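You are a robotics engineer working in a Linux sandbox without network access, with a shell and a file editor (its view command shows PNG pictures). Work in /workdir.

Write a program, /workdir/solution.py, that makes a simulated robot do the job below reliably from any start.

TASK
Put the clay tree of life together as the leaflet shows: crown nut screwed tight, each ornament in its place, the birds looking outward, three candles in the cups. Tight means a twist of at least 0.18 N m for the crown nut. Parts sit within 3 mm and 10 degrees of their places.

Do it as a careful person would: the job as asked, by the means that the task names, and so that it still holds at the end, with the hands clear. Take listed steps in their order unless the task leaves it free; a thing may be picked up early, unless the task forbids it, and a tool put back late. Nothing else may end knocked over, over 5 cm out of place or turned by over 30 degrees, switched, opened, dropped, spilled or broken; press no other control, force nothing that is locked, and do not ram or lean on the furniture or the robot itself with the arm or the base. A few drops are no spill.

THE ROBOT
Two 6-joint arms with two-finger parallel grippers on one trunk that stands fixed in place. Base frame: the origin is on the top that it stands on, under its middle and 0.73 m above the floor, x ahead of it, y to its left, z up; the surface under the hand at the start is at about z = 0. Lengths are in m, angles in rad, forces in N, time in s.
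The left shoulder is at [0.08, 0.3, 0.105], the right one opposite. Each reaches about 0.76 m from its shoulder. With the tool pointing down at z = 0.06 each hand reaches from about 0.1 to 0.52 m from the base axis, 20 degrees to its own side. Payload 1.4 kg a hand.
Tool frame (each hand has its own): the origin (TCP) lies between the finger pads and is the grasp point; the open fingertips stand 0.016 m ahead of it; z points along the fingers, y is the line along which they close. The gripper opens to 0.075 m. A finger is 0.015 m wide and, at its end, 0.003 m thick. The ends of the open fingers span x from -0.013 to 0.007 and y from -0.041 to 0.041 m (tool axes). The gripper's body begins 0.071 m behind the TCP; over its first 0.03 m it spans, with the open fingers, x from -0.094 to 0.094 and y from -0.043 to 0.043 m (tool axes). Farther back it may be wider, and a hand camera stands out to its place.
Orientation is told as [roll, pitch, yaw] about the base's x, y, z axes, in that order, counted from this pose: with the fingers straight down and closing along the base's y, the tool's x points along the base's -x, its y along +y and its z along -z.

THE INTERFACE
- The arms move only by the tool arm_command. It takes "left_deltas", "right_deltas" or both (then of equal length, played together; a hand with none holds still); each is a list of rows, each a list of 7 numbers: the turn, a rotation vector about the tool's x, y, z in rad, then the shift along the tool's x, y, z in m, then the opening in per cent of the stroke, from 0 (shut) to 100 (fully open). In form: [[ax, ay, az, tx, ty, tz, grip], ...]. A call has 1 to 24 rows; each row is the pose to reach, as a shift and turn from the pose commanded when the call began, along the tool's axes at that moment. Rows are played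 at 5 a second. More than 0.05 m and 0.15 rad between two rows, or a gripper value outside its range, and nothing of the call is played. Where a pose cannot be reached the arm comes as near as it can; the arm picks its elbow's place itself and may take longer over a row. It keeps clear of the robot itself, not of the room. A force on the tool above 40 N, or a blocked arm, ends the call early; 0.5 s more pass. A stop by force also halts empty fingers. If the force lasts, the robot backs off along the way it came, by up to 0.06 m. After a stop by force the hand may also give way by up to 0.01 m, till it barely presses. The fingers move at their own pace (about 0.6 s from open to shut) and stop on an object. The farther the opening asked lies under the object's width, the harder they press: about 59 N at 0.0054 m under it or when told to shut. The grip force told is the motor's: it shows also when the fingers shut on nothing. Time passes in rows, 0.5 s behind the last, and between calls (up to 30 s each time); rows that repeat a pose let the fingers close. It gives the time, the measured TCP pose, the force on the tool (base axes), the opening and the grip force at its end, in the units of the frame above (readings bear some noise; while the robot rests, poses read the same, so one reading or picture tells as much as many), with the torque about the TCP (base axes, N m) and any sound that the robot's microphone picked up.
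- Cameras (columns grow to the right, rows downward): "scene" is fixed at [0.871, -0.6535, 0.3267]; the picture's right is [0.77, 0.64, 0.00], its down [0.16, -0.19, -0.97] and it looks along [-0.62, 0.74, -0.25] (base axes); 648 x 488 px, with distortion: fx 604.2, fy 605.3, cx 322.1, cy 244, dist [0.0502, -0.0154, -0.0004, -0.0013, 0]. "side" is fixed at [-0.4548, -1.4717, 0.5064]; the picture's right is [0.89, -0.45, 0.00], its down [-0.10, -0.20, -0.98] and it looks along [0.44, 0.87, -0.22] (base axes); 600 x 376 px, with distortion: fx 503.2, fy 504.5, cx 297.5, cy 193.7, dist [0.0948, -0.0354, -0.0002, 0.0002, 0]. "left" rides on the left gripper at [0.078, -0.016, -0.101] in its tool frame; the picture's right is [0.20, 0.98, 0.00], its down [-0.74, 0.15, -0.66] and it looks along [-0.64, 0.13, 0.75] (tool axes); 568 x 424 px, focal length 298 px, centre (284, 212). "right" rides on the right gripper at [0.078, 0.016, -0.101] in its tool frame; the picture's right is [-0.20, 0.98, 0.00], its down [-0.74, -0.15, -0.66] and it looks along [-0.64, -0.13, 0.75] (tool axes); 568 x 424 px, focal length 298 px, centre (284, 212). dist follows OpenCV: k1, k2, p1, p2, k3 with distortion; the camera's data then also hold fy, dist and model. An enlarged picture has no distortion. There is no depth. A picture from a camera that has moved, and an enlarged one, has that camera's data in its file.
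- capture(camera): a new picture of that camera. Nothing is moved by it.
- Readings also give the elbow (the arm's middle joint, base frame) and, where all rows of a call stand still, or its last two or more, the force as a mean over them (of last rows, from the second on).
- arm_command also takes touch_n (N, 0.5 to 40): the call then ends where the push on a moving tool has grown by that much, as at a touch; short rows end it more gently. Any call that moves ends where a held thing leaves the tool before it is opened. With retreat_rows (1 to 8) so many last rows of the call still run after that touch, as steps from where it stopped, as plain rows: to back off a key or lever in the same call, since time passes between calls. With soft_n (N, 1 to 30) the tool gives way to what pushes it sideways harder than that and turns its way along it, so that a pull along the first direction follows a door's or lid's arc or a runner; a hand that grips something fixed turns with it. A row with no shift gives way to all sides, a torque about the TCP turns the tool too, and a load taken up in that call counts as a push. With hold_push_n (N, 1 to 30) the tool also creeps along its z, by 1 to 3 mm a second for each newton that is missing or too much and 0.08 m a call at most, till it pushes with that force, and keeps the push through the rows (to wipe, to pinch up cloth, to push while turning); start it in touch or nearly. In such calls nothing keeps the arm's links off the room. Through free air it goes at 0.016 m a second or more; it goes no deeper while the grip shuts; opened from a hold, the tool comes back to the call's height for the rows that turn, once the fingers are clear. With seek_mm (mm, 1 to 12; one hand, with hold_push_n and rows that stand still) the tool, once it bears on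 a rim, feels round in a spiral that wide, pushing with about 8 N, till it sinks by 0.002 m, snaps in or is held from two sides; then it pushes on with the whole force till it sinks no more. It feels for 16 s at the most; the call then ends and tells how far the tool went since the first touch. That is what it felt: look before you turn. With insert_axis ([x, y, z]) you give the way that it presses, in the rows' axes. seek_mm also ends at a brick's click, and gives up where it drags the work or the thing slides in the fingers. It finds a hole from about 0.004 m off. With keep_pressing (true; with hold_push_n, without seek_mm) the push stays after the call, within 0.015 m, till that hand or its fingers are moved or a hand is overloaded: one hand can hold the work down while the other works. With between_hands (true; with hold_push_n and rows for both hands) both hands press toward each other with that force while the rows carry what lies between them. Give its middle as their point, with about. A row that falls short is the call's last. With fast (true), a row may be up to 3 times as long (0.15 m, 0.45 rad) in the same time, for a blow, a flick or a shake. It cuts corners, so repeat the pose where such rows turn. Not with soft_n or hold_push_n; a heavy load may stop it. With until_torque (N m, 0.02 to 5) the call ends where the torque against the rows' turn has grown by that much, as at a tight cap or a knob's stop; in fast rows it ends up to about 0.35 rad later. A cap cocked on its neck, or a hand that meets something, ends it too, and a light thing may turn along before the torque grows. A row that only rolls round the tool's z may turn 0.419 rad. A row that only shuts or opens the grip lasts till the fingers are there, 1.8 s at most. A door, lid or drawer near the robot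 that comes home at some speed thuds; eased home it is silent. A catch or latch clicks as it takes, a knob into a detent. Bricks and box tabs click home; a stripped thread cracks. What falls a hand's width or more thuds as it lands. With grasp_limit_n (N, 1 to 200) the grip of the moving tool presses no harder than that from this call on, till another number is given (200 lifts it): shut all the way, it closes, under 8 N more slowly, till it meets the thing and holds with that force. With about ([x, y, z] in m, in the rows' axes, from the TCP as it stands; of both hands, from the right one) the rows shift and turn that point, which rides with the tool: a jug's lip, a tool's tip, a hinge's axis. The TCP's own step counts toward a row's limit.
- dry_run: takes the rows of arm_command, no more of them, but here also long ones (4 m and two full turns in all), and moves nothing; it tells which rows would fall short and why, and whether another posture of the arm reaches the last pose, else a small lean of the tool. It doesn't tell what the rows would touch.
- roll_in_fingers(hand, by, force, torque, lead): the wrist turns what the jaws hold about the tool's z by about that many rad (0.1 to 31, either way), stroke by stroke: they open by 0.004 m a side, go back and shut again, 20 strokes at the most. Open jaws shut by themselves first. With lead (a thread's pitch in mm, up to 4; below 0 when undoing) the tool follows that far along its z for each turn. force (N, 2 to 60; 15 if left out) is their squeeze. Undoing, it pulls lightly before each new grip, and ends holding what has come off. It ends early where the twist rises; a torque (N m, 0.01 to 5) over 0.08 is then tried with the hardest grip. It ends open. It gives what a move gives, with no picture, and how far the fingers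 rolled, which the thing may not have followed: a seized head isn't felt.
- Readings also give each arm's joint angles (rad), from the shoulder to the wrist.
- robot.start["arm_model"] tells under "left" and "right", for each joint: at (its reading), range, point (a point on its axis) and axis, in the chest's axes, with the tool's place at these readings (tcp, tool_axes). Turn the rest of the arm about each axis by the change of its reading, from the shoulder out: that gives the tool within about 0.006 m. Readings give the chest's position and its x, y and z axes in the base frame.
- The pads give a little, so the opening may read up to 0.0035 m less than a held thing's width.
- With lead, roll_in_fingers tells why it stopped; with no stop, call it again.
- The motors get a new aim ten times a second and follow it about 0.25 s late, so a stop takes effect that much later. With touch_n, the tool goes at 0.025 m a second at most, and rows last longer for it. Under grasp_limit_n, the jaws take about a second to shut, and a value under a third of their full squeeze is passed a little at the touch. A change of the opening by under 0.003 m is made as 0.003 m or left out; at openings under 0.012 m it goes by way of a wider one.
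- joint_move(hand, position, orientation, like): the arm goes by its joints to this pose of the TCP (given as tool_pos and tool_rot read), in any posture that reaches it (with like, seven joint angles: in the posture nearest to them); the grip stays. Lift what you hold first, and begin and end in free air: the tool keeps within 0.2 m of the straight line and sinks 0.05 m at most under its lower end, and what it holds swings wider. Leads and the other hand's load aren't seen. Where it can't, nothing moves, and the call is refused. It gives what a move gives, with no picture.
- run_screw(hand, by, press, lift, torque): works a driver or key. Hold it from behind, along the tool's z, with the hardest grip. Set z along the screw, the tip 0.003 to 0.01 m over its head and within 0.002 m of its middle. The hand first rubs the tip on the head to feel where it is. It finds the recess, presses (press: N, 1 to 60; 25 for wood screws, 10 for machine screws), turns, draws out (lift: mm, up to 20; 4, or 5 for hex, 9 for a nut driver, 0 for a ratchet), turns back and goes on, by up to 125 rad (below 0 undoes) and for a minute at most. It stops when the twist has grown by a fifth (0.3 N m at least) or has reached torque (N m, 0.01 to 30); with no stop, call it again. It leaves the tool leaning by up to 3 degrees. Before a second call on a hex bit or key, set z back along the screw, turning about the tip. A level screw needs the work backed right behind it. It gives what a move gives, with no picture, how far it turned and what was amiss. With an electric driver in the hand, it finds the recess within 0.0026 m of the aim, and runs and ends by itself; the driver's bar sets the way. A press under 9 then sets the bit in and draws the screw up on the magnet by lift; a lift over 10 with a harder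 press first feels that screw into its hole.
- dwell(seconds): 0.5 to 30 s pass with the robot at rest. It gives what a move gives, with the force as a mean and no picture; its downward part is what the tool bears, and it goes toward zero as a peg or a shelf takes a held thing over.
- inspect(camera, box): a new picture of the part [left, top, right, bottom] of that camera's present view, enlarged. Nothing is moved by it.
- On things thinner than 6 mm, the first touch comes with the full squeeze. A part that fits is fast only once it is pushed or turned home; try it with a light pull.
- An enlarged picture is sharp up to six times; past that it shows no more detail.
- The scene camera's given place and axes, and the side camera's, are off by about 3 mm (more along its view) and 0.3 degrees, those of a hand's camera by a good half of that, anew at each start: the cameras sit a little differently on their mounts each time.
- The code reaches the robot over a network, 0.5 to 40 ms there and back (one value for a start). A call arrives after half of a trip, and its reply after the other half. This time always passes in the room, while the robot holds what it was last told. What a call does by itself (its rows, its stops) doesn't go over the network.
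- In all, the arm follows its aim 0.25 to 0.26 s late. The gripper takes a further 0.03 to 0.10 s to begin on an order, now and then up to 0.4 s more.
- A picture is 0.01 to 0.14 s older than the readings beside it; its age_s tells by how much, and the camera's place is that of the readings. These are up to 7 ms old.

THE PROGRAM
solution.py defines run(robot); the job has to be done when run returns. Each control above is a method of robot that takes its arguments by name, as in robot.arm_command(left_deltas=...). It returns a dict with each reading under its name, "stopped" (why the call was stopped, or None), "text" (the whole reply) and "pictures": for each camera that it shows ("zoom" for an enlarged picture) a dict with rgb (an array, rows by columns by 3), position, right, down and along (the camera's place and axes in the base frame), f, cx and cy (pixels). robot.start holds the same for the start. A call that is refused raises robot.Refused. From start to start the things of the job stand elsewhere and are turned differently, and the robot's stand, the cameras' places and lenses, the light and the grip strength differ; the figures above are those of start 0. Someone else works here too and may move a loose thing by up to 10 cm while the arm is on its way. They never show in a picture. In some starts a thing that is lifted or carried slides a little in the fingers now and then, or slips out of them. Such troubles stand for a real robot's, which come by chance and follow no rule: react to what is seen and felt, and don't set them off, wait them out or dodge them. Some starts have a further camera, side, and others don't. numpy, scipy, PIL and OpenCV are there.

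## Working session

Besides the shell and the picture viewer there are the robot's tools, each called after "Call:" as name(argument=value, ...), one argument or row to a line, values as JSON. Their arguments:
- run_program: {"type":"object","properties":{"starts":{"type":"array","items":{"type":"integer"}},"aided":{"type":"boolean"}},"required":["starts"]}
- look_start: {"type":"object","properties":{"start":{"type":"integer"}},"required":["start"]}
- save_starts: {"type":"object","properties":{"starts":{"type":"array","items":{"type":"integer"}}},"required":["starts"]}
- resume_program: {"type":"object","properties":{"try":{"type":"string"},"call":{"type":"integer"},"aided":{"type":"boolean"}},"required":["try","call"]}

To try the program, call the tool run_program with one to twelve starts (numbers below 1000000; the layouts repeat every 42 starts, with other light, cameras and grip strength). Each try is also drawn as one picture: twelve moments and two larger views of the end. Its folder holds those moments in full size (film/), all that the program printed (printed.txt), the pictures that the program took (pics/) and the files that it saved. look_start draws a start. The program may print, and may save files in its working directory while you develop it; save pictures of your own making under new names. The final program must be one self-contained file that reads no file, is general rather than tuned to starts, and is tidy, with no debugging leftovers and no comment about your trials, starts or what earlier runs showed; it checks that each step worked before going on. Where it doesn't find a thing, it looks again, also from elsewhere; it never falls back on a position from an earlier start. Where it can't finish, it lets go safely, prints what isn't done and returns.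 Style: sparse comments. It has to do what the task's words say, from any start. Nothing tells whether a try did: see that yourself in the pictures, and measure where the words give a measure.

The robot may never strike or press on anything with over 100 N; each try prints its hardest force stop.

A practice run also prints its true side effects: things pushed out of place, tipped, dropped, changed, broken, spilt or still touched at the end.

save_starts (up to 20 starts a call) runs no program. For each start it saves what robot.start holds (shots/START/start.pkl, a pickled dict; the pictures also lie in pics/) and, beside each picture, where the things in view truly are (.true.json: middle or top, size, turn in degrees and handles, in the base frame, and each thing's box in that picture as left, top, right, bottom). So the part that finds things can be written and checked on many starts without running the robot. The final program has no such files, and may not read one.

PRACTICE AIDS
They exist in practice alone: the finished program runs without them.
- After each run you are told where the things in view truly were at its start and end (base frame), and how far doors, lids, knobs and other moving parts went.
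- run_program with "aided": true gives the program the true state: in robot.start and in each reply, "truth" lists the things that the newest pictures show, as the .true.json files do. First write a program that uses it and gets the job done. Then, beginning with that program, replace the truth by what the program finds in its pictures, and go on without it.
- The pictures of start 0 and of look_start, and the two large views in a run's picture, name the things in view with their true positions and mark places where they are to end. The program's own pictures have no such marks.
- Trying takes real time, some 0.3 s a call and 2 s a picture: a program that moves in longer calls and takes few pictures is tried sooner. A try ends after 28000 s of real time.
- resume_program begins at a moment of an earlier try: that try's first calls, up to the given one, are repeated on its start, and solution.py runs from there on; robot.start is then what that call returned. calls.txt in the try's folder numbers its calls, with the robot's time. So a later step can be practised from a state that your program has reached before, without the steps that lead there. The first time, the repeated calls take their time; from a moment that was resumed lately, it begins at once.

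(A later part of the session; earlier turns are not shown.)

View /workdir/runs/045_start860/film.png

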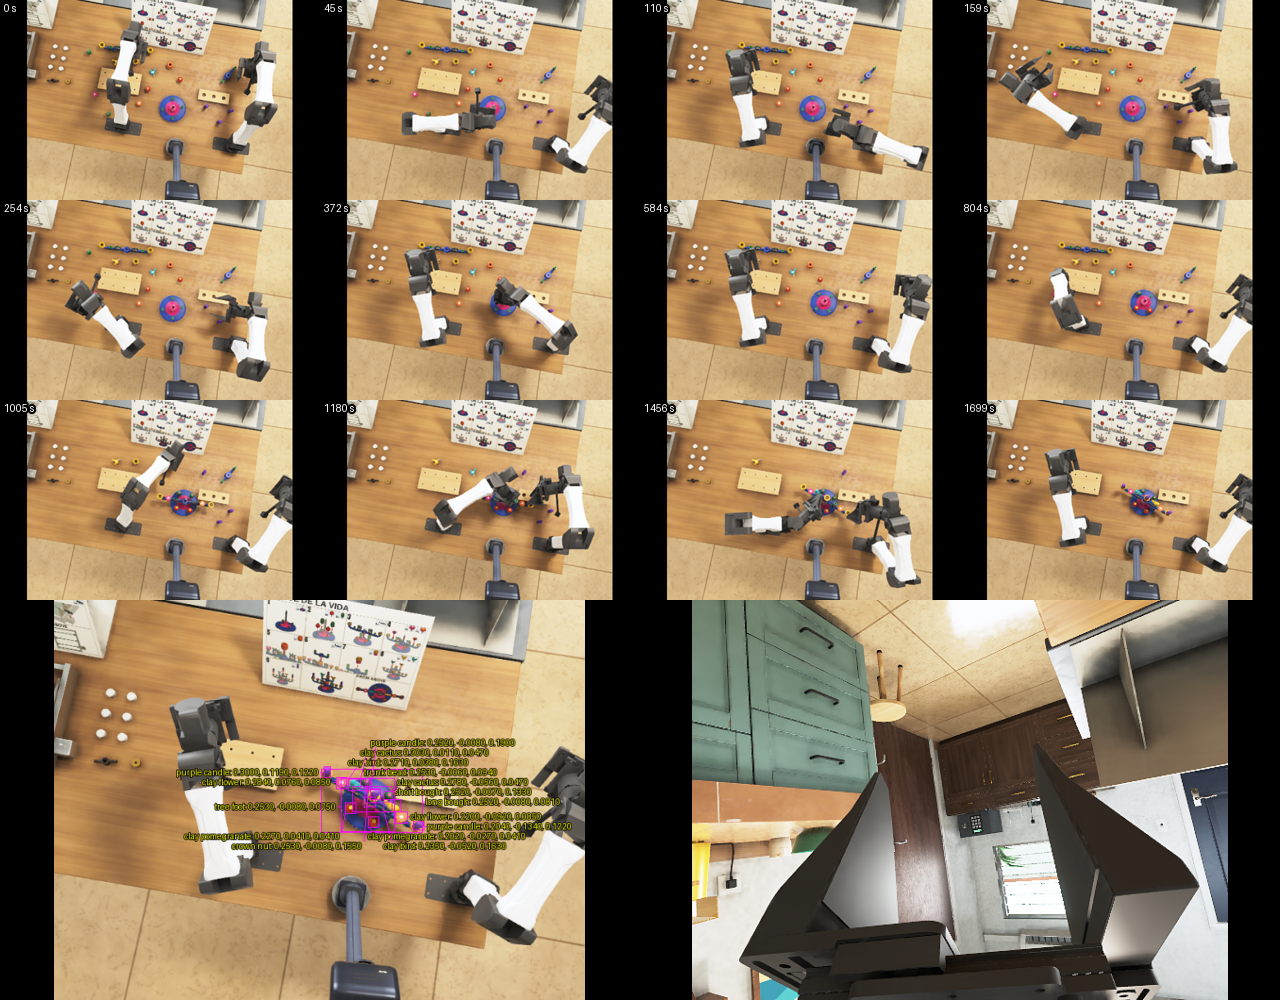

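Call:
run_program(
  starts=[946,989,1032,1075,1119,1162,1205,1248,1292],
)

```text
start 946: the program ran to its end; ended at 1317 s after 924 calls; force stops 0; side effects: none; picture: runs/046_start946/film.png
truly, at the start (base frame, m): tree foot middle [0.252, -0.098, 0.075], turned 91.0 degrees; long bough middle [0.477, 0.209, 0.031], turned -89.0 degrees; trunk bead middle [0.385, -0.182, 0.018], turned 98.0 degrees; short bough middle [0.511, -0.402, 0.021], turned -131.0 degrees; clay cactus middle [0.097, 0.119, 0.026], turned 162.0 degrees; clay pomegranate middle [0.417, 0.261, 0.02], turned 76.0 degrees; clay flower middle [0.534, 0.207, 0.016], turned -145.0 degrees; clay bird middle [0.219, 0.387, 0.007], turned -159.0 degrees; clay bird middle [0.238, 0.364, 0.007], turned -38.0 degrees; clay flower middle [0.372, -0.026, 0.016], turned 81.0 degrees; clay cactus middle [0.371, -0.238, 0.026], turned -139.0 degrees; clay pomegranate middle [0.386, 0.057, 0.02], turned -164.0 degrees; purple candle middle [0.296, -0.526, 0.034], turned -144.0 degrees; purple candle middle [0.435, -0.139, 0.034], turned 169.0 degrees; purple candle middle [0.162, -0.341, 0.034], turned 49.0 degrees; crown nut middle [0.296, -0.414, 0.017], turned 172.0 degrees
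truly, at the end (base frame, m): tree foot middle [0.262, -0.03, 0.075], turned 73.0 degrees; long bough middle [0.262, -0.03, 0.081], turned -106.0 degrees; trunk bead middle [0.262, -0.03, 0.094], turned 164.0 degrees; short bough middle [0.261, -0.03, 0.133], turned -106.0 degrees; clay cactus middle [0.29, -0.076, 0.047], turned 105.0 degrees; clay pomegranate middle [0.212, -0.053, 0.041], turned -56.0 degrees; clay flower middle [0.237, -0.117, 0.085], turned 135.0 degrees; clay bird middle [0.276, 0.016, 0.163], turned 74.0 degrees; clay bird middle [0.247, -0.076, 0.163], turned -107.0 degrees; clay flower middle [0.287, 0.057, 0.085], turned 28.0 degrees; clay cactus middle [0.311, -0.007, 0.047], turned 149.0 degrees; clay pomegranate middle [0.232, 0.017, 0.041], turned -63.0 degrees; purple candle middle [0.299, 0.099, 0.122], turned -46.0 degrees; purple candle middle [0.262, -0.03, 0.19], turned -174.0 degrees; purple candle middle [0.225, -0.159, 0.122], turned 28.0 degrees; crown nut middle [0.262, -0.03, 0.155], turned -129.0 degrees
bead: the bead is not where it was
The tree of life is put together.
[call 924 t 1317 real 2237] pics 378

start 989: the program ran to its end; ended at 1815 s after 1157 calls; force stops 0; side effects: none; picture: runs/046_start989/film.png
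truly, at the start (base frame, m): tree foot middle [0.311, -0.156, 0.075], turned -81.0 degrees; long bough middle [0.46, -0.085, 0.031], turned 100.0 degrees; trunk bead middle [0.42, -0.402, 0.018], turned 90.0 degrees; short bough middle [0.546, -0.472, 0.021], turned 145.0 degrees; clay cactus middle [0.192, -0.216, 0.026], turned -74.0 degrees; clay pomegranate middle [0.219, 0.084, 0.02], turned 0.0 degrees; clay flower middle [0.118, 0.009, 0.016], turned 118.0 degrees; clay bird middle [0.394, -0.363, 0.007], turned 47.0 degrees; clay bird middle [0.485, 0.11, 0.007], turned -39.0 degrees; clay flower middle [0.127, 0.152, 0.016], turned -156.0 degrees; clay cactus middle [0.449, 0.097, 0.026], turned -79.0 degrees; clay pomegranate middle [0.139, -0.29, 0.02], turned -103.0 degrees; purple candle middle [0.298, -0.292, 0.034], turned -3.0 degrees; purple candle middle [0.471, -0.266, 0.034], turned -53.0 degrees; purple candle middle [0.308, -0.342, 0.034], turned 152.0 degrees; crown nut middle [0.084, -0.133, 0.017], turned 15.0 degrees
truly, at the end (base frame, m): tree foot middle [0.353, -0.136, 0.075], turned -117.0 degrees; long bough middle [0.353, -0.136, 0.081], turned 62.0 degrees; trunk bead middle [0.352, -0.136, 0.094], turned -155.0 degrees; short bough middle [0.353, -0.136, 0.133], turned -117.0 degrees; clay cactus middle [0.405, -0.123, 0.047], turned -72.0 degrees; clay pomegranate middle [0.333, -0.086, 0.041], turned 87.0 degrees; clay flower middle [0.311, -0.216, 0.085], turned 123.0 degrees; clay bird middle [0.375, -0.092, 0.163], turned 68.0 degrees; clay bird middle [0.331, -0.179, 0.163], turned -117.0 degrees; clay flower middle [0.395, -0.056, 0.085], turned -117.0 degrees; clay cactus middle [0.373, -0.187, 0.047], turned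 2.0 degrees; clay pomegranate middle [0.3, -0.149, 0.041], turned 63.0 degrees; purple candle middle [0.352, -0.136, 0.19], turned -10.0 degrees; purple candle middle [0.289, -0.256, 0.122], turned -81.0 degrees; purple candle middle [0.416, -0.016, 0.122], turned 170.0 degrees; crown nut middle [0.353, -0.136, 0.155], turned 82.0 degrees
front right pomegranate: the arm was stopped
front right pomegranate: the pomegranate cannot be reached
long bough: the long bough is not where it was
The tree of life is put together.
[call 1157 t 1814 real 2745] pics 505

start 1032: the program ran to its end; ended at 1314 s after 859 calls; force stops 0; side effects: none; picture: runs/046_start1032/film.png
truly, at the start (base frame, m): tree foot middle [0.186, -0.05, 0.075], turned 19.0 degrees; long bough middle [0.491, 0.308, 0.031], turned -91.0 degrees; trunk bead middle [0.471, -0.229, 0.018], turned 81.0 degrees; short bough middle [0.376, -0.071, 0.021], turned 100.0 degrees; clay cactus middle [0.563, 0.348, 0.026], turned 154.0 degrees; clay pomegranate middle [0.184, 0.226, 0.02], turned 136.0 degrees; clay flower middle [0.435, 0.397, 0.016], turned -96.0 degrees; clay bird middle [0.334, 0.423, 0.007], turned 121.0 degrees; clay bird middle [0.338, 0.359, 0.031], turned -90.0 degrees; clay flower middle [0.432, 0.301, 0.016], turned -161.0 degrees; clay cactus middle [0.145, 0.087, 0.026], turned 163.0 degrees; clay pomegranate middle [0.177, 0.454, 0.02], turned -164.0 degrees; purple candle middle [0.579, -0.257, 0.034], turned -141.0 degrees; purple candle middle [0.411, -0.291, 0.034], turned -139.0 degrees; purple candle middle [0.48, -0.063, 0.034], turned 173.0 degrees; crown nut middle [0.414, -0.236, 0.017], turned -145.0 degrees
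truly, at the end (base frame, m): tree foot middle [0.244, 0.009, 0.075], turned 67.0 degrees; long bough middle [0.244, 0.009, 0.081], turned 67.0 degrees; trunk bead middle [0.243, 0.009, 0.094], turned 119.0 degrees; short bough middle [0.244, 0.009, 0.133], turned 67.0 degrees; clay cactus middle [0.268, -0.04, 0.047], turned 34.0 degrees; clay pomegranate middle [0.22, 0.059, 0.041], turned -81.0 degrees; clay flower middle [0.21, -0.074, 0.085], turned 157.0 degrees; clay bird middle [0.263, 0.054, 0.163], turned 66.0 degrees; clay bird middle [0.224, -0.035, 0.163], turned -114.0 degrees; clay flower middle [0.279, 0.093, 0.085], turned 82.0 degrees; clay cactus middle [0.296, 0.026, 0.047], turned 37.0 degrees; clay pomegranate middle [0.193, -0.008, 0.041], turned -28.0 degrees; purple candle middle [0.192, -0.116, 0.122], turned -71.0 degrees; purple candle middle [0.296, 0.134, 0.122], turned -85.0 degrees; purple candle middle [0.244, 0.009, 0.19], turned -169.0 degrees; crown nut middle [0.244, 0.009, 0.155], turned -63.0 degrees
The tree of life is put together.
[call 859 t 1314 real 2126] pics 344

start 1075: the program ran to its end; ended at 1531 s after 1004 calls; force stops 0; side effects: none; picture: runs/046_start1075/film.png
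truly, at the start (base frame, m): tree foot middle [0.335, -0.175, 0.075], turned -100.0 degrees; long bough middle [0.422, 0.238, 0.031], turned 91.0 degrees; trunk bead middle [0.209, -0.573, 0.018], turned 113.0 degrees; short bough middle [0.379, -0.316, 0.021], turned -24.0 degrees; clay cactus middle [0.403, -0.04, 0.026], turned -41.0 degrees; clay pomegranate middle [0.152, 0.299, 0.02], turned 70.0 degrees; clay flower middle [0.516, 0.147, 0.016], turned 32.0 degrees; clay bird middle [0.121, -0.143, 0.007], turned -68.0 degrees; clay bird middle [0.363, 0.151, 0.007], turned -56.0 degrees; clay flower middle [0.335, -0.045, 0.016], turned -42.0 degrees; clay cactus middle [0.151, -0.045, 0.012], turned 29.0 degrees; clay pomegranate middle [0.132, 0.042, 0.02], turned -101.0 degrees; purple candle middle [0.077, -0.474, 0.034], turned -172.0 degrees; purple candle middle [0.403, -0.451, 0.034], turned -86.0 degrees; purple candle middle [0.386, -0.382, 0.034], turned 93.0 degrees; crown nut middle [0.211, -0.106, 0.017], turned 92.0 degrees
truly, at the end (base frame, m): tree foot middle [0.266, -0.125, 0.075], turned -118.0 degrees; long bough middle [0.265, -0.125, 0.081], turned 62.0 degrees; trunk bead middle [0.265, -0.125, 0.094], turned -163.0 degrees; short bough middle [0.266, -0.125, 0.133], turned 62.0 degrees; clay cactus middle [0.319, -0.112, 0.047], turned -88.0 degrees; clay pomegranate middle [0.213, -0.138, 0.041], turned -85.0 degrees; clay flower middle [0.224, -0.205, 0.085], turned -27.0 degrees; clay bird middle [0.289, -0.083, 0.163], turned 62.0 degrees; clay bird middle [0.243, -0.168, 0.163], turned -119.0 degrees; clay flower middle [0.307, -0.046, 0.085], turned 2.0 degrees; clay cactus middle [0.285, -0.176, 0.047], turned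 164.0 degrees; clay pomegranate middle [0.246, -0.074, 0.041], turned -106.0 degrees; purple candle middle [0.328, -0.005, 0.122], turned -11.0 degrees; purple candle middle [0.202, -0.244, 0.122], turned -68.0 degrees; purple candle middle [0.266, -0.126, 0.19], turned 152.0 degrees; crown nut middle [0.266, -0.125, 0.155], turned -7.0 degrees
The tree of life is put together.
[call 1004 t 1531 real 2392] pics 415

start 1119: the program ran to its end; ended at 1499 s after 1037 calls; force stops 0; side effects: none; picture: runs/046_start1119/film.png
truly, at the start (base frame, m): tree foot middle [0.43, -0.186, 0.075], turned -89.0 degrees; long bough middle [0.484, 0.167, 0.031], turned 80.0 degrees; trunk bead middle [0.215, -0.16, 0.018], turned -68.0 degrees; short bough middle [0.45, -0.471, 0.021], turned 81.0 degrees; clay cactus middle [0.426, -0.023, 0.026], turned -128.0 degrees; clay pomegranate middle [0.151, -0.144, 0.02], turned -6.0 degrees; clay flower middle [0.162, 0.086, 0.016], turned -132.0 degrees; clay bird middle [0.139, 0.151, 0.007], turned 139.0 degrees; clay bird middle [0.212, 0.242, 0.007], turned -144.0 degrees; clay flower middle [0.352, 0.241, 0.016], turned 106.0 degrees; clay cactus middle [0.605, -0.002, 0.026], turned 143.0 degrees; clay pomegranate middle [0.173, -0.262, 0.02], turned -83.0 degrees; purple candle middle [0.3, -0.202, 0.034], turned 154.0 degrees; purple candle middle [0.398, -0.331, 0.034], turned 147.0 degrees; purple candle middle [0.318, -0.613, 0.034], turned 81.0 degrees; crown nut middle [0.245, -0.355, 0.017], turned 115.0 degrees
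truly, at the end (base frame, m): tree foot middle [0.35, -0.139, 0.075], turned -127.0 degrees; long bough middle [0.35, -0.139, 0.081], turned 53.0 degrees; trunk bead middle [0.349, -0.138, 0.094], turned -79.0 degrees; short bough middle [0.349, -0.139, 0.133], turned -128.0 degrees; clay cactus middle [0.404, -0.135, 0.047], turned 173.0 degrees; clay pomegranate middle [0.339, -0.085, 0.041], turned -14.0 degrees; clay flower middle [0.296, -0.211, 0.085], turned -157.0 degrees; clay bird middle [0.379, -0.102, 0.163], turned 53.0 degrees; clay bird middle [0.32, -0.177, 0.163], turned -128.0 degrees; clay flower middle [0.404, -0.067, 0.085], turned 7.0 degrees; clay cactus middle [0.361, -0.192, 0.047], turned -171.0 degrees; clay pomegranate middle [0.295, -0.143, 0.041], turned 59.0 degrees; purple candle middle [0.35, -0.139, 0.19], turned 154.0 degrees; purple candle middle [0.431, -0.032, 0.122], turned 159.0 degrees; purple candle middle [0.268, -0.247, 0.122], turned 144.0 degrees; crown nut middle [0.35, -0.139, 0.155], turned 138.0 degrees
long bough: the long bough is not seen on its seat
The tree of life is put together.
[call 1037 t 1499 real 2334] pics 413

start 1162: the program ran to its end; ended at 2140 s after 1237 calls; force stops 0; side effects: none; picture: runs/046_start1162/film.png
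truly, at the start (base frame, m): tree foot middle [0.406, 0.073, 0.075], turned -10.0 degrees; long bough middle [0.46, 0.365, 0.031], turned -91.0 degrees; trunk bead middle [0.191, 0.046, 0.018], turned -138.0 degrees; short bough middle [0.161, -0.043, 0.021], turned 161.0 degrees; clay cactus middle [0.388, 0.537, 0.026], turned 168.0 degrees; clay pomegranate middle [0.147, 0.323, 0.02], turned -133.0 degrees; clay flower middle [0.156, 0.477, 0.016], turned -24.0 degrees; clay bird middle [0.551, 0.477, 0.007], turned -68.0 degrees; clay bird middle [0.126, 0.241, 0.007], turned -1.0 degrees; clay flower middle [0.204, 0.185, 0.016], turned 101.0 degrees; clay cactus middle [0.174, 0.135, 0.026], turned -173.0 degrees; clay pomegranate middle [0.319, 0.533, 0.02], turned 56.0 degrees; purple candle middle [0.46, -0.099, 0.034], turned -156.0 degrees; purple candle middle [0.359, -0.084, 0.034], turned 76.0 degrees; purple candle middle [0.448, -0.176, 0.034], turned -75.0 degrees; crown nut middle [0.21, -0.196, 0.017], turned -156.0 degrees
truly, at the end (base frame, m): tree foot middle [0.296, 0.026, 0.075], turned -114.0 degrees; long bough middle [0.46, 0.365, 0.031], turned -91.0 degrees; trunk bead middle [0.191, 0.046, 0.018], turned -138.0 degrees; short bough middle [0.161, -0.043, 0.021], turned 161.0 degrees; clay cactus middle [0.388, 0.537, 0.026], turned 168.0 degrees; clay pomegranate middle [0.301, -0.022, 0.036], turned 156.0 degrees; clay flower middle [0.156, 0.477, 0.016], turned -24.0 degrees; clay bird middle [0.551, 0.477, 0.007], turned -68.0 degrees; clay bird middle [0.126, 0.241, 0.007], turned -1.0 degrees; clay flower middle [0.204, 0.185, 0.016], turned 101.0 degrees; clay cactus middle [0.174, 0.135, 0.026], turned -173.0 degrees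; clay pomegranate middle [0.273, 0.075, 0.041], turned -66.0 degrees; purple candle middle [0.46, -0.099, 0.034], turned -156.0 degrees; purple candle middle [0.359, -0.084, 0.034], turned 76.0 degrees; purple candle middle [0.448, -0.176, 0.034], turned -75.0 degrees; crown nut middle [0.21, -0.196, 0.017], turned -156.0 degrees
front right pomegranate: the front right pomegranate is not seen on its seat
front right pomegranate: no pomegranate is to be found
front right pomegranate: no pomegranate is to be found
front right pomegranate: no pomegranate is to be found
front right pomegranate: no pomegranate is to be found
Not done: front right pomegranate, back left cactus, back right cactus, long bough, pink flower, orange flower, bead, short bough, crown nut, teal bird, yellow bird, top candle, left candle, right candle, tightening the crown nut
[call 1237 t 2140 real 2085] pics 624

start 1205: the program ran to its end; ended at 1275 s after 871 calls; force stops 0; side effects: none; picture: runs/046_start1205/film.png
truly, at the start (base frame, m): tree foot middle [0.285, 0.038, 0.075], turned -102.0 degrees; long bough middle [0.475, 0.275, 0.031], turned -88.0 degrees; trunk bead middle [0.256, -0.439, 0.018], turned 48.0 degrees; short bough middle [0.179, -0.125, 0.021], turned -54.0 degrees; clay cactus middle [0.399, 0.371, 0.026], turned -98.0 degrees; clay pomegranate middle [0.091, 0.166, 0.02], turned 24.0 degrees; clay flower middle [0.324, 0.409, 0.016], turned -33.0 degrees; clay bird middle [0.328, -0.102, 0.007], turned -93.0 degrees; clay bird middle [0.408, 0.247, 0.007], turned -165.0 degrees; clay flower middle [0.247, 0.395, 0.016], turned -176.0 degrees; clay cactus middle [0.557, 0.33, 0.026], turned 146.0 degrees; clay pomegranate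 middle [0.48, 0.082, 0.02], turned -44.0 degrees; purple candle middle [0.411, -0.213, 0.034], turned 150.0 degrees; purple candle middle [0.283, -0.408, 0.009], turned -4.0 degrees; purple candle middle [0.404, -0.276, 0.034], turned 1.0 degrees; crown nut middle [0.482, -0.248, 0.017], turned -86.0 degrees
truly, at the end (base frame, m): tree foot middle [0.285, 0.043, 0.075], turned -111.0 degrees; long bough middle [0.285, 0.043, 0.081], turned -110.0 degrees; trunk bead middle [0.285, 0.042, 0.094], turned 71.0 degrees; short bough middle [0.285, 0.043, 0.133], turned -110.0 degrees; clay cactus middle [0.336, 0.062, 0.047], turned -80.0 degrees; clay pomegranate middle [0.234, 0.023, 0.041], turned -71.0 degrees; clay flower middle [0.254, -0.041, 0.085], turned 144.0 degrees; clay bird middle [0.302, 0.088, 0.163], turned 70.0 degrees; clay bird middle [0.268, -0.002, 0.163], turned -111.0 degrees; clay flower middle [0.315, 0.128, 0.085], turned -20.0 degrees; clay cactus middle [0.311, -0.005, 0.047], turned 129.0 degrees; clay pomegranate middle [0.259, 0.091, 0.041], turned -119.0 degrees; purple candle middle [0.284, 0.042, 0.19], turned -160.0 degrees; purple candle middle [0.239, -0.083, 0.122], turned -171.0 degrees; purple candle middle [0.331, 0.17, 0.122], turned 41.0 degrees; crown nut middle [0.285, 0.043, 0.155], turned -73.0 degrees
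The tree of life is put together.
[call 871 t 1276 real 2066] pics 353

start 1248: the program ran to its end; ended at 1524 s after 1018 calls; force stops 0; side effects: none; picture: runs/046_start1248/film.png
truly, at the start (base frame, m): tree foot middle [0.302, -0.083, 0.075], turned -98.0 degrees; long bough middle [0.477, 0.216, 0.031], turned -93.0 degrees; trunk bead middle [0.329, -0.206, 0.018], turned -102.0 degrees; short bough middle [0.19, -0.513, 0.021], turned 13.0 degrees; clay cactus middle [0.535, 0.227, 0.026], turned -158.0 degrees; clay pomegranate middle [0.416, 0.056, 0.02], turned -180.0 degrees; clay flower middle [0.259, 0.025, 0.01], turned -114.0 degrees; clay bird middle [0.153, -0.04, 0.007], turned -108.0 degrees; clay bird middle [0.308, 0.379, 0.007], turned 179.0 degrees; clay flower middle [0.186, 0.089, 0.016], turned -178.0 degrees; clay cactus middle [0.187, 0.332, 0.026], turned 5.0 degrees; clay pomegranate middle [0.435, -0.094, 0.02], turned -139.0 degrees; purple candle middle [0.475, -0.334, 0.034], turned -128.0 degrees; purple candle middle [0.458, -0.038, 0.034], turned 68.0 degrees; purple candle middle [0.435, -0.209, 0.034], turned 25.0 degrees; crown nut middle [0.163, 0.029, 0.017], turned -165.0 degrees
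truly, at the end (base frame, m): tree foot middle [0.28, -0.037, 0.075], turned -116.0 degrees; long bough middle [0.279, -0.037, 0.081], turned -116.0 degrees; trunk bead middle [0.28, -0.038, 0.094], turned -98.0 degrees; short bough middle [0.28, -0.037, 0.133], turned 64.0 degrees; clay cactus middle [0.301, -0.087, 0.047], turned 169.0 degrees; clay pomegranate middle [0.259, 0.013, 0.041], turned 110.0 degrees; clay flower middle [0.241, -0.118, 0.085], turned 36.0 degrees; clay bird middle [0.301, 0.006, 0.163], turned 64.0 degrees; clay bird middle [0.258, -0.081, 0.163], turned -116.0 degrees; clay flower middle [0.319, 0.044, 0.085], turned 169.0 degrees; clay cactus middle [0.332, -0.023, 0.047], turned -27.0 degrees; clay pomegranate middle [0.228, -0.052, 0.041], turned -134.0 degrees; purple candle middle [0.221, -0.16, 0.122], turned -95.0 degrees; purple candle middle [0.28, -0.037, 0.19], turned 100.0 degrees; purple candle middle [0.338, 0.084, 0.122], turned 59.0 degrees; crown nut middle [0.28, -0.037, 0.155], turned 128.0 degrees
orange flower: the arm was stopped
The tree of life is put together.
[call 1018 t 1524 real 2279] pics 408

start 1292: the program ran to its end; ended at 1524 s after 1012 calls; force stops 0; side effects: none; picture: runs/046_start1292/film.png
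truly, at the start (base frame, m): tree foot middle [0.276, -0.126, 0.075], turned -87.0 degrees; long bough middle [0.464, 0.226, 0.031], turned 90.0 degrees; trunk bead middle [0.376, 0.061, 0.018], turned 159.0 degrees; short bough middle [0.394, -0.41, 0.021], turned -166.0 degrees; clay cactus middle [0.134, -0.029, 0.026], turned 94.0 degrees; clay pomegranate middle [0.154, 0.28, 0.02], turned 170.0 degrees; clay flower middle [0.056, 0.169, 0.016], turned -84.0 degrees; clay bird middle [0.409, -0.072, 0.007], turned -168.0 degrees; clay bird middle [0.414, -0.008, 0.015], turned 7.0 degrees; clay flower middle [0.13, 0.131, 0.016], turned 26.0 degrees; clay cactus middle [0.131, 0.037, 0.026], turned -126.0 degrees; clay pomegranate middle [0.384, 0.244, 0.02], turned 7.0 degrees; purple candle middle [0.159, -0.179, 0.034], turned 83.0 degrees; purple candle middle [0.139, -0.373, 0.034], turned -41.0 degrees; purple candle middle [0.392, -0.299, 0.034], turned 27.0 degrees; crown nut middle [0.278, -0.249, 0.017], turned -83.0 degrees
truly, at the end (base frame, m): tree foot middle [0.282, -0.09, 0.075], turned -78.0 degrees; long bough middle [0.282, -0.09, 0.081], turned 101.0 degrees; trunk bead middle [0.281, -0.09, 0.094], turned -136.0 degrees; short bough middle [0.282, -0.09, 0.133], turned -79.0 degrees; clay cactus middle [0.329, -0.117, 0.047], turned -33.0 degrees; clay pomegranate middle [0.25, -0.134, 0.041], turned 12.0 degrees; clay flower middle [0.299, -0.178, 0.085], turned 117.0 degrees; clay bird middle [0.273, -0.043, 0.163], turned 102.0 degrees; clay bird middle [0.291, -0.138, 0.163], turned -81.0 degrees; clay flower middle [0.265, -0.002, 0.085], turned -19.0 degrees; clay cactus middle [0.314, -0.046, 0.047], turned 177.0 degrees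; clay pomegranate middle [0.235, -0.063, 0.041], turned -70.0 degrees; purple candle middle [0.257, 0.043, 0.122], turned 105.0 degrees; purple candle middle [0.307, -0.223, 0.122], turned -72.0 degrees; purple candle middle [0.281, -0.09, 0.19], turned 75.0 degrees; crown nut middle [0.282, -0.09, 0.155], turned -123.0 degrees
orange flower: the arm was stopped
orange flower: the arm was stopped
orange flower: the arm was stopped
orange flower: the arm was stopped
The tree of life is put together.
[call 1012 t 1524 real 2360] pics 399
```

```bash
cd /workdir && ls runs | tail -12 && ls runs/046_start1162 | head -100 && grep -n "^[A-Z]\|carry\|!!" runs/046_start1162/log.txt | head -150
```

```text
045_start817
045_start860
045_start903
046_start1032
046_start1075
046_start1119
046_start1162
046_start1205
046_start1248
046_start1292
046_start946
046_start989
calls.txt
d0001_spot_foot_foot_0.72.jpg
d0002_learn_foot_0.80.jpg
d0003_learn_foot_0.80.jpg
d0004_learn_foot_0.71.jpg
d0005_learn_foot_0.82.jpg
d0006_learn_foot_0.80.jpg
d0007_learn_foot_0.77.jpg
d0008_learn_foot_0.71.jpg
d0009_learn_foot_0.76.jpg
d0010_learn_foot_0.77.jpg
d0011_learn_foot_0.78.jpg
d0012_learn_foot_0.80.jpg
d0013_learn_foot_0.70.jpg
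d0014_learn_foot_0.76.jpg
d0015_rec1_short_bough_0.84.jpg
d0016_rec1_short_bough_0.85.jpg
d0017_rec1_cactus_0.07.jpg
d0018_rec1_cactus_0.92.jpg
d0019_rec1_pink_flower_0.93.jpg
d0020_rec1_bead_0.94.jpg
d0021_rec1_candle_0.95.jpg
d0022_rec1_crown_nut_0.85.jpg
d0023_rec1_cactus_0.92.jpg
d0024_rec1_candle_0.95.jpg
d0025_rec1_candle_0.89.jpg
d0026_rec1_long_bough_0.74.jpg
d0027_rec1_long_bough_0.70.jpg
d0028_rec1_pomegranate_0.96.jpg
d0029_rec1_teal_bird_0.71.jpg
d0030_rec2_pink_flower_0.90.jpg
d0031_rec2_bead_0.94.jpg
d0032_rec2_crown_nut_0.90.jpg
d0033_rec2_cactus_0.92.jpg
d0034_rec2_candle_0.89.jpg
d0035_rec2_pomegranate_0.94.jpg
d0036_rec2_teal_bird_0.75.jpg
d0037_rec1_cactus_0.86.jpg
d0038_rec2_short_bough_0.86.jpg
d0039_rec2_short_bough_0.87.jpg
d0040_rec1_pomegranate_0.89.jpg
d0041_rec1_yellow_bird_0.81.jpg
d0042_rec2_pomegranate_0.91.jpg
d0043_rec2_yellow_bird_0.84.jpg
d0044_rec2_candle_0.94.jpg
d0045_rec2_candle_0.96.jpg
d0046_rec2_long_bough_0.74.jpg
d0047_rec2_long_bough_0.69.jpg
d0048_rec2_cactus_0.88.jpg
d0049_rec1_orange_flower_0.95.jpg
d0050_rec2_orange_flower_0.96.jpg
d0051_locate_foot_0.73.jpg
d0052_locate_foot_0.76.jpg
d0053_locate_foot_0.77.jpg
d0054_fit_load_foot_0.79.jpg
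d0055_fit_load_foot_0.78.jpg
d0056_fit_load_foot_0.83.jpg
d0057_fit_load_foot_0.83.jpg
d0058_locate_foot_0.86.jpg
d0059_learn_foot_0.78.jpg
d0060_learn_foot_0.78.jpg
d0061_learn_foot_0.79.jpg
d0062_learn_foot_0.70.jpg
d0063_learn_foot_0.80.jpg
d0064_learn_foot_0.73.jpg
d0065_learn_foot_0.81.jpg
d0066_locate_pomegranate_0.70.jpg
d0067_locate_pomegranate_0.61.jpg
d0068_locate_pomegranate_0.51.jpg
d0069_fit_load_pomegranate_0.58.jpg
d0070_fit_load_pomegranate_0.35.jpg
d0071_fit_load_pomegranate_0.53.jpg
d0072_fit_load_pomegranate_0.53.jpg
d0073_fit_load_pomegranate_0.48.jpg
d0074_fit_load_pomegranate_0.48.jpg
d0075_fit_load_pomegranate_0.48.jpg
d0076_fit_load_pomegranate_0.48.jpg
d0077_fit_load_pomegranate_0.44.jpg
d0078_fit_load_pomegranate_0.44.jpg
d0079_sits_pomegranate_0.74.jpg
d0080_sits_pomegranate_0.74.jpg
d0081_locate_pomegranate_0.94.jpg
d0082_locate_pomegranate_0.92.jpg
d0083_locate_pomegranate_0.89.jpg
d0084_fit_load_pomegranate_0.87.jpg
d0085_fit_load_pomegranate_0.87.jpg
d0086_fit_load_pomegranate_0.81.jpg
d0087_fit_load_pomegranate_0.81.jpg
d0088_fit_load_pomegranate_0.70.jpg
d0089_fit_load_pomegranate_0.70.jpg
d0090_fit_load_pomegranate_0.70.jpg
d0091_fit_load_pomegranate_0.70.jpg
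d0092_anchored_foot_0.09.jpg
d0093_fit_load_pomegranate_0.85.jpg
d0094_fit_load_pomegranate_0.10.jpg
d0095_anchored_foot_0.10.jpg
d0096_fit_load_pomegranate_0.86.jpg
d0097_fit_load_pomegranate_0.00.jpg
d0098_anchored_foot_0.10.jpg
d0099_fit_load_pomegranate_0.86.jpg
1:BEGIN foot [call 2 t 0 real 7]
82:STAND_FOOT foot [call 106 t 175 real 276]
84:FILL foot [call 106 t 175 real 280]
85:  carry foot [411.   69.2  74.5] tilt 0 left cost 0.78 w 5.6 in part 30 on table 30 -> foot [312.  12.  -0.] [call 106 t 175 real 281]
97:   !! REACH 125 left hand out of reach, approached as far as the arm can: row 1 (row 1: the arm can't take that pose from this posture; short by 0.0 m and 0.052 rad)
99:STAND_FOOT foot [call 127 t 211 real 320]
115:STAND_FOOT foot [call 146 t 255 real 358]
116:FILL front left pomegranate [call 146 t 255 real 358]
117:  carry pomegranate [325.9 529.   22.1] tilt 0 left cost 1.76 w 28.0 in part 40 on table 40 -> front left pomegranate [281.1  57.2  21.6] [call 146 t 255 real 358]
150:FILL front right pomegranate [call 184 t 297 real 416]
151:  carry pomegranate [153.4 323.2  22.1] tilt 0 left cost 3.85 w 28.0 in part 30 on table 30 -> front right pomegranate [261.6  -6.6  21.6] [call 184 t 297 real 416]
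173:    !! SLID 7.7
197:  !! TROUBLE Trouble the front right pomegranate is not seen on its seat ['fill', 'carry', 'insert', 'verify'] [call 228 t 351 real 498]
198:RECOVER front right pomegranate [call 228 t 351 real 498]
242:FILL front right pomegranate [call 373 t 616 real 740]
265:  !! TROUBLE Lost no pomegranate is to be found ['_run_code', '<module>', 'run', 'work', 'fill'] [call 485 t 828 real 934]
266:RECOVER front right pomegranate [call 485 t 828 real 934]
295:FILL front right pomegranate [call 616 t 1052 real 1137]
316:  !! TROUBLE Lost no pomegranate is to be found ['_run_code', '<module>', 'run', 'work', 'fill'] [call 730 t 1249 real 1298]
317:RECOVER front right pomegranate [call 730 t 1249 real 1298]
349:FILL front right pomegranate [call 860 t 1459 real 1473]
372:  !! TROUBLE Lost no pomegranate is to be found ['_run_code', '<module>', 'run', 'work', 'fill'] [call 978 t 1662 real 1652]
373:RECOVER front right pomegranate [call 978 t 1662 real 1652]
401:FILL front right pomegranate [call 1112 t 1902 real 1869]
424:  !! TROUBLE Lost no pomegranate is to be found ['_run_code', '<module>', 'run', 'work', 'fill'] [call 1235 t 2132 real 2079]
```

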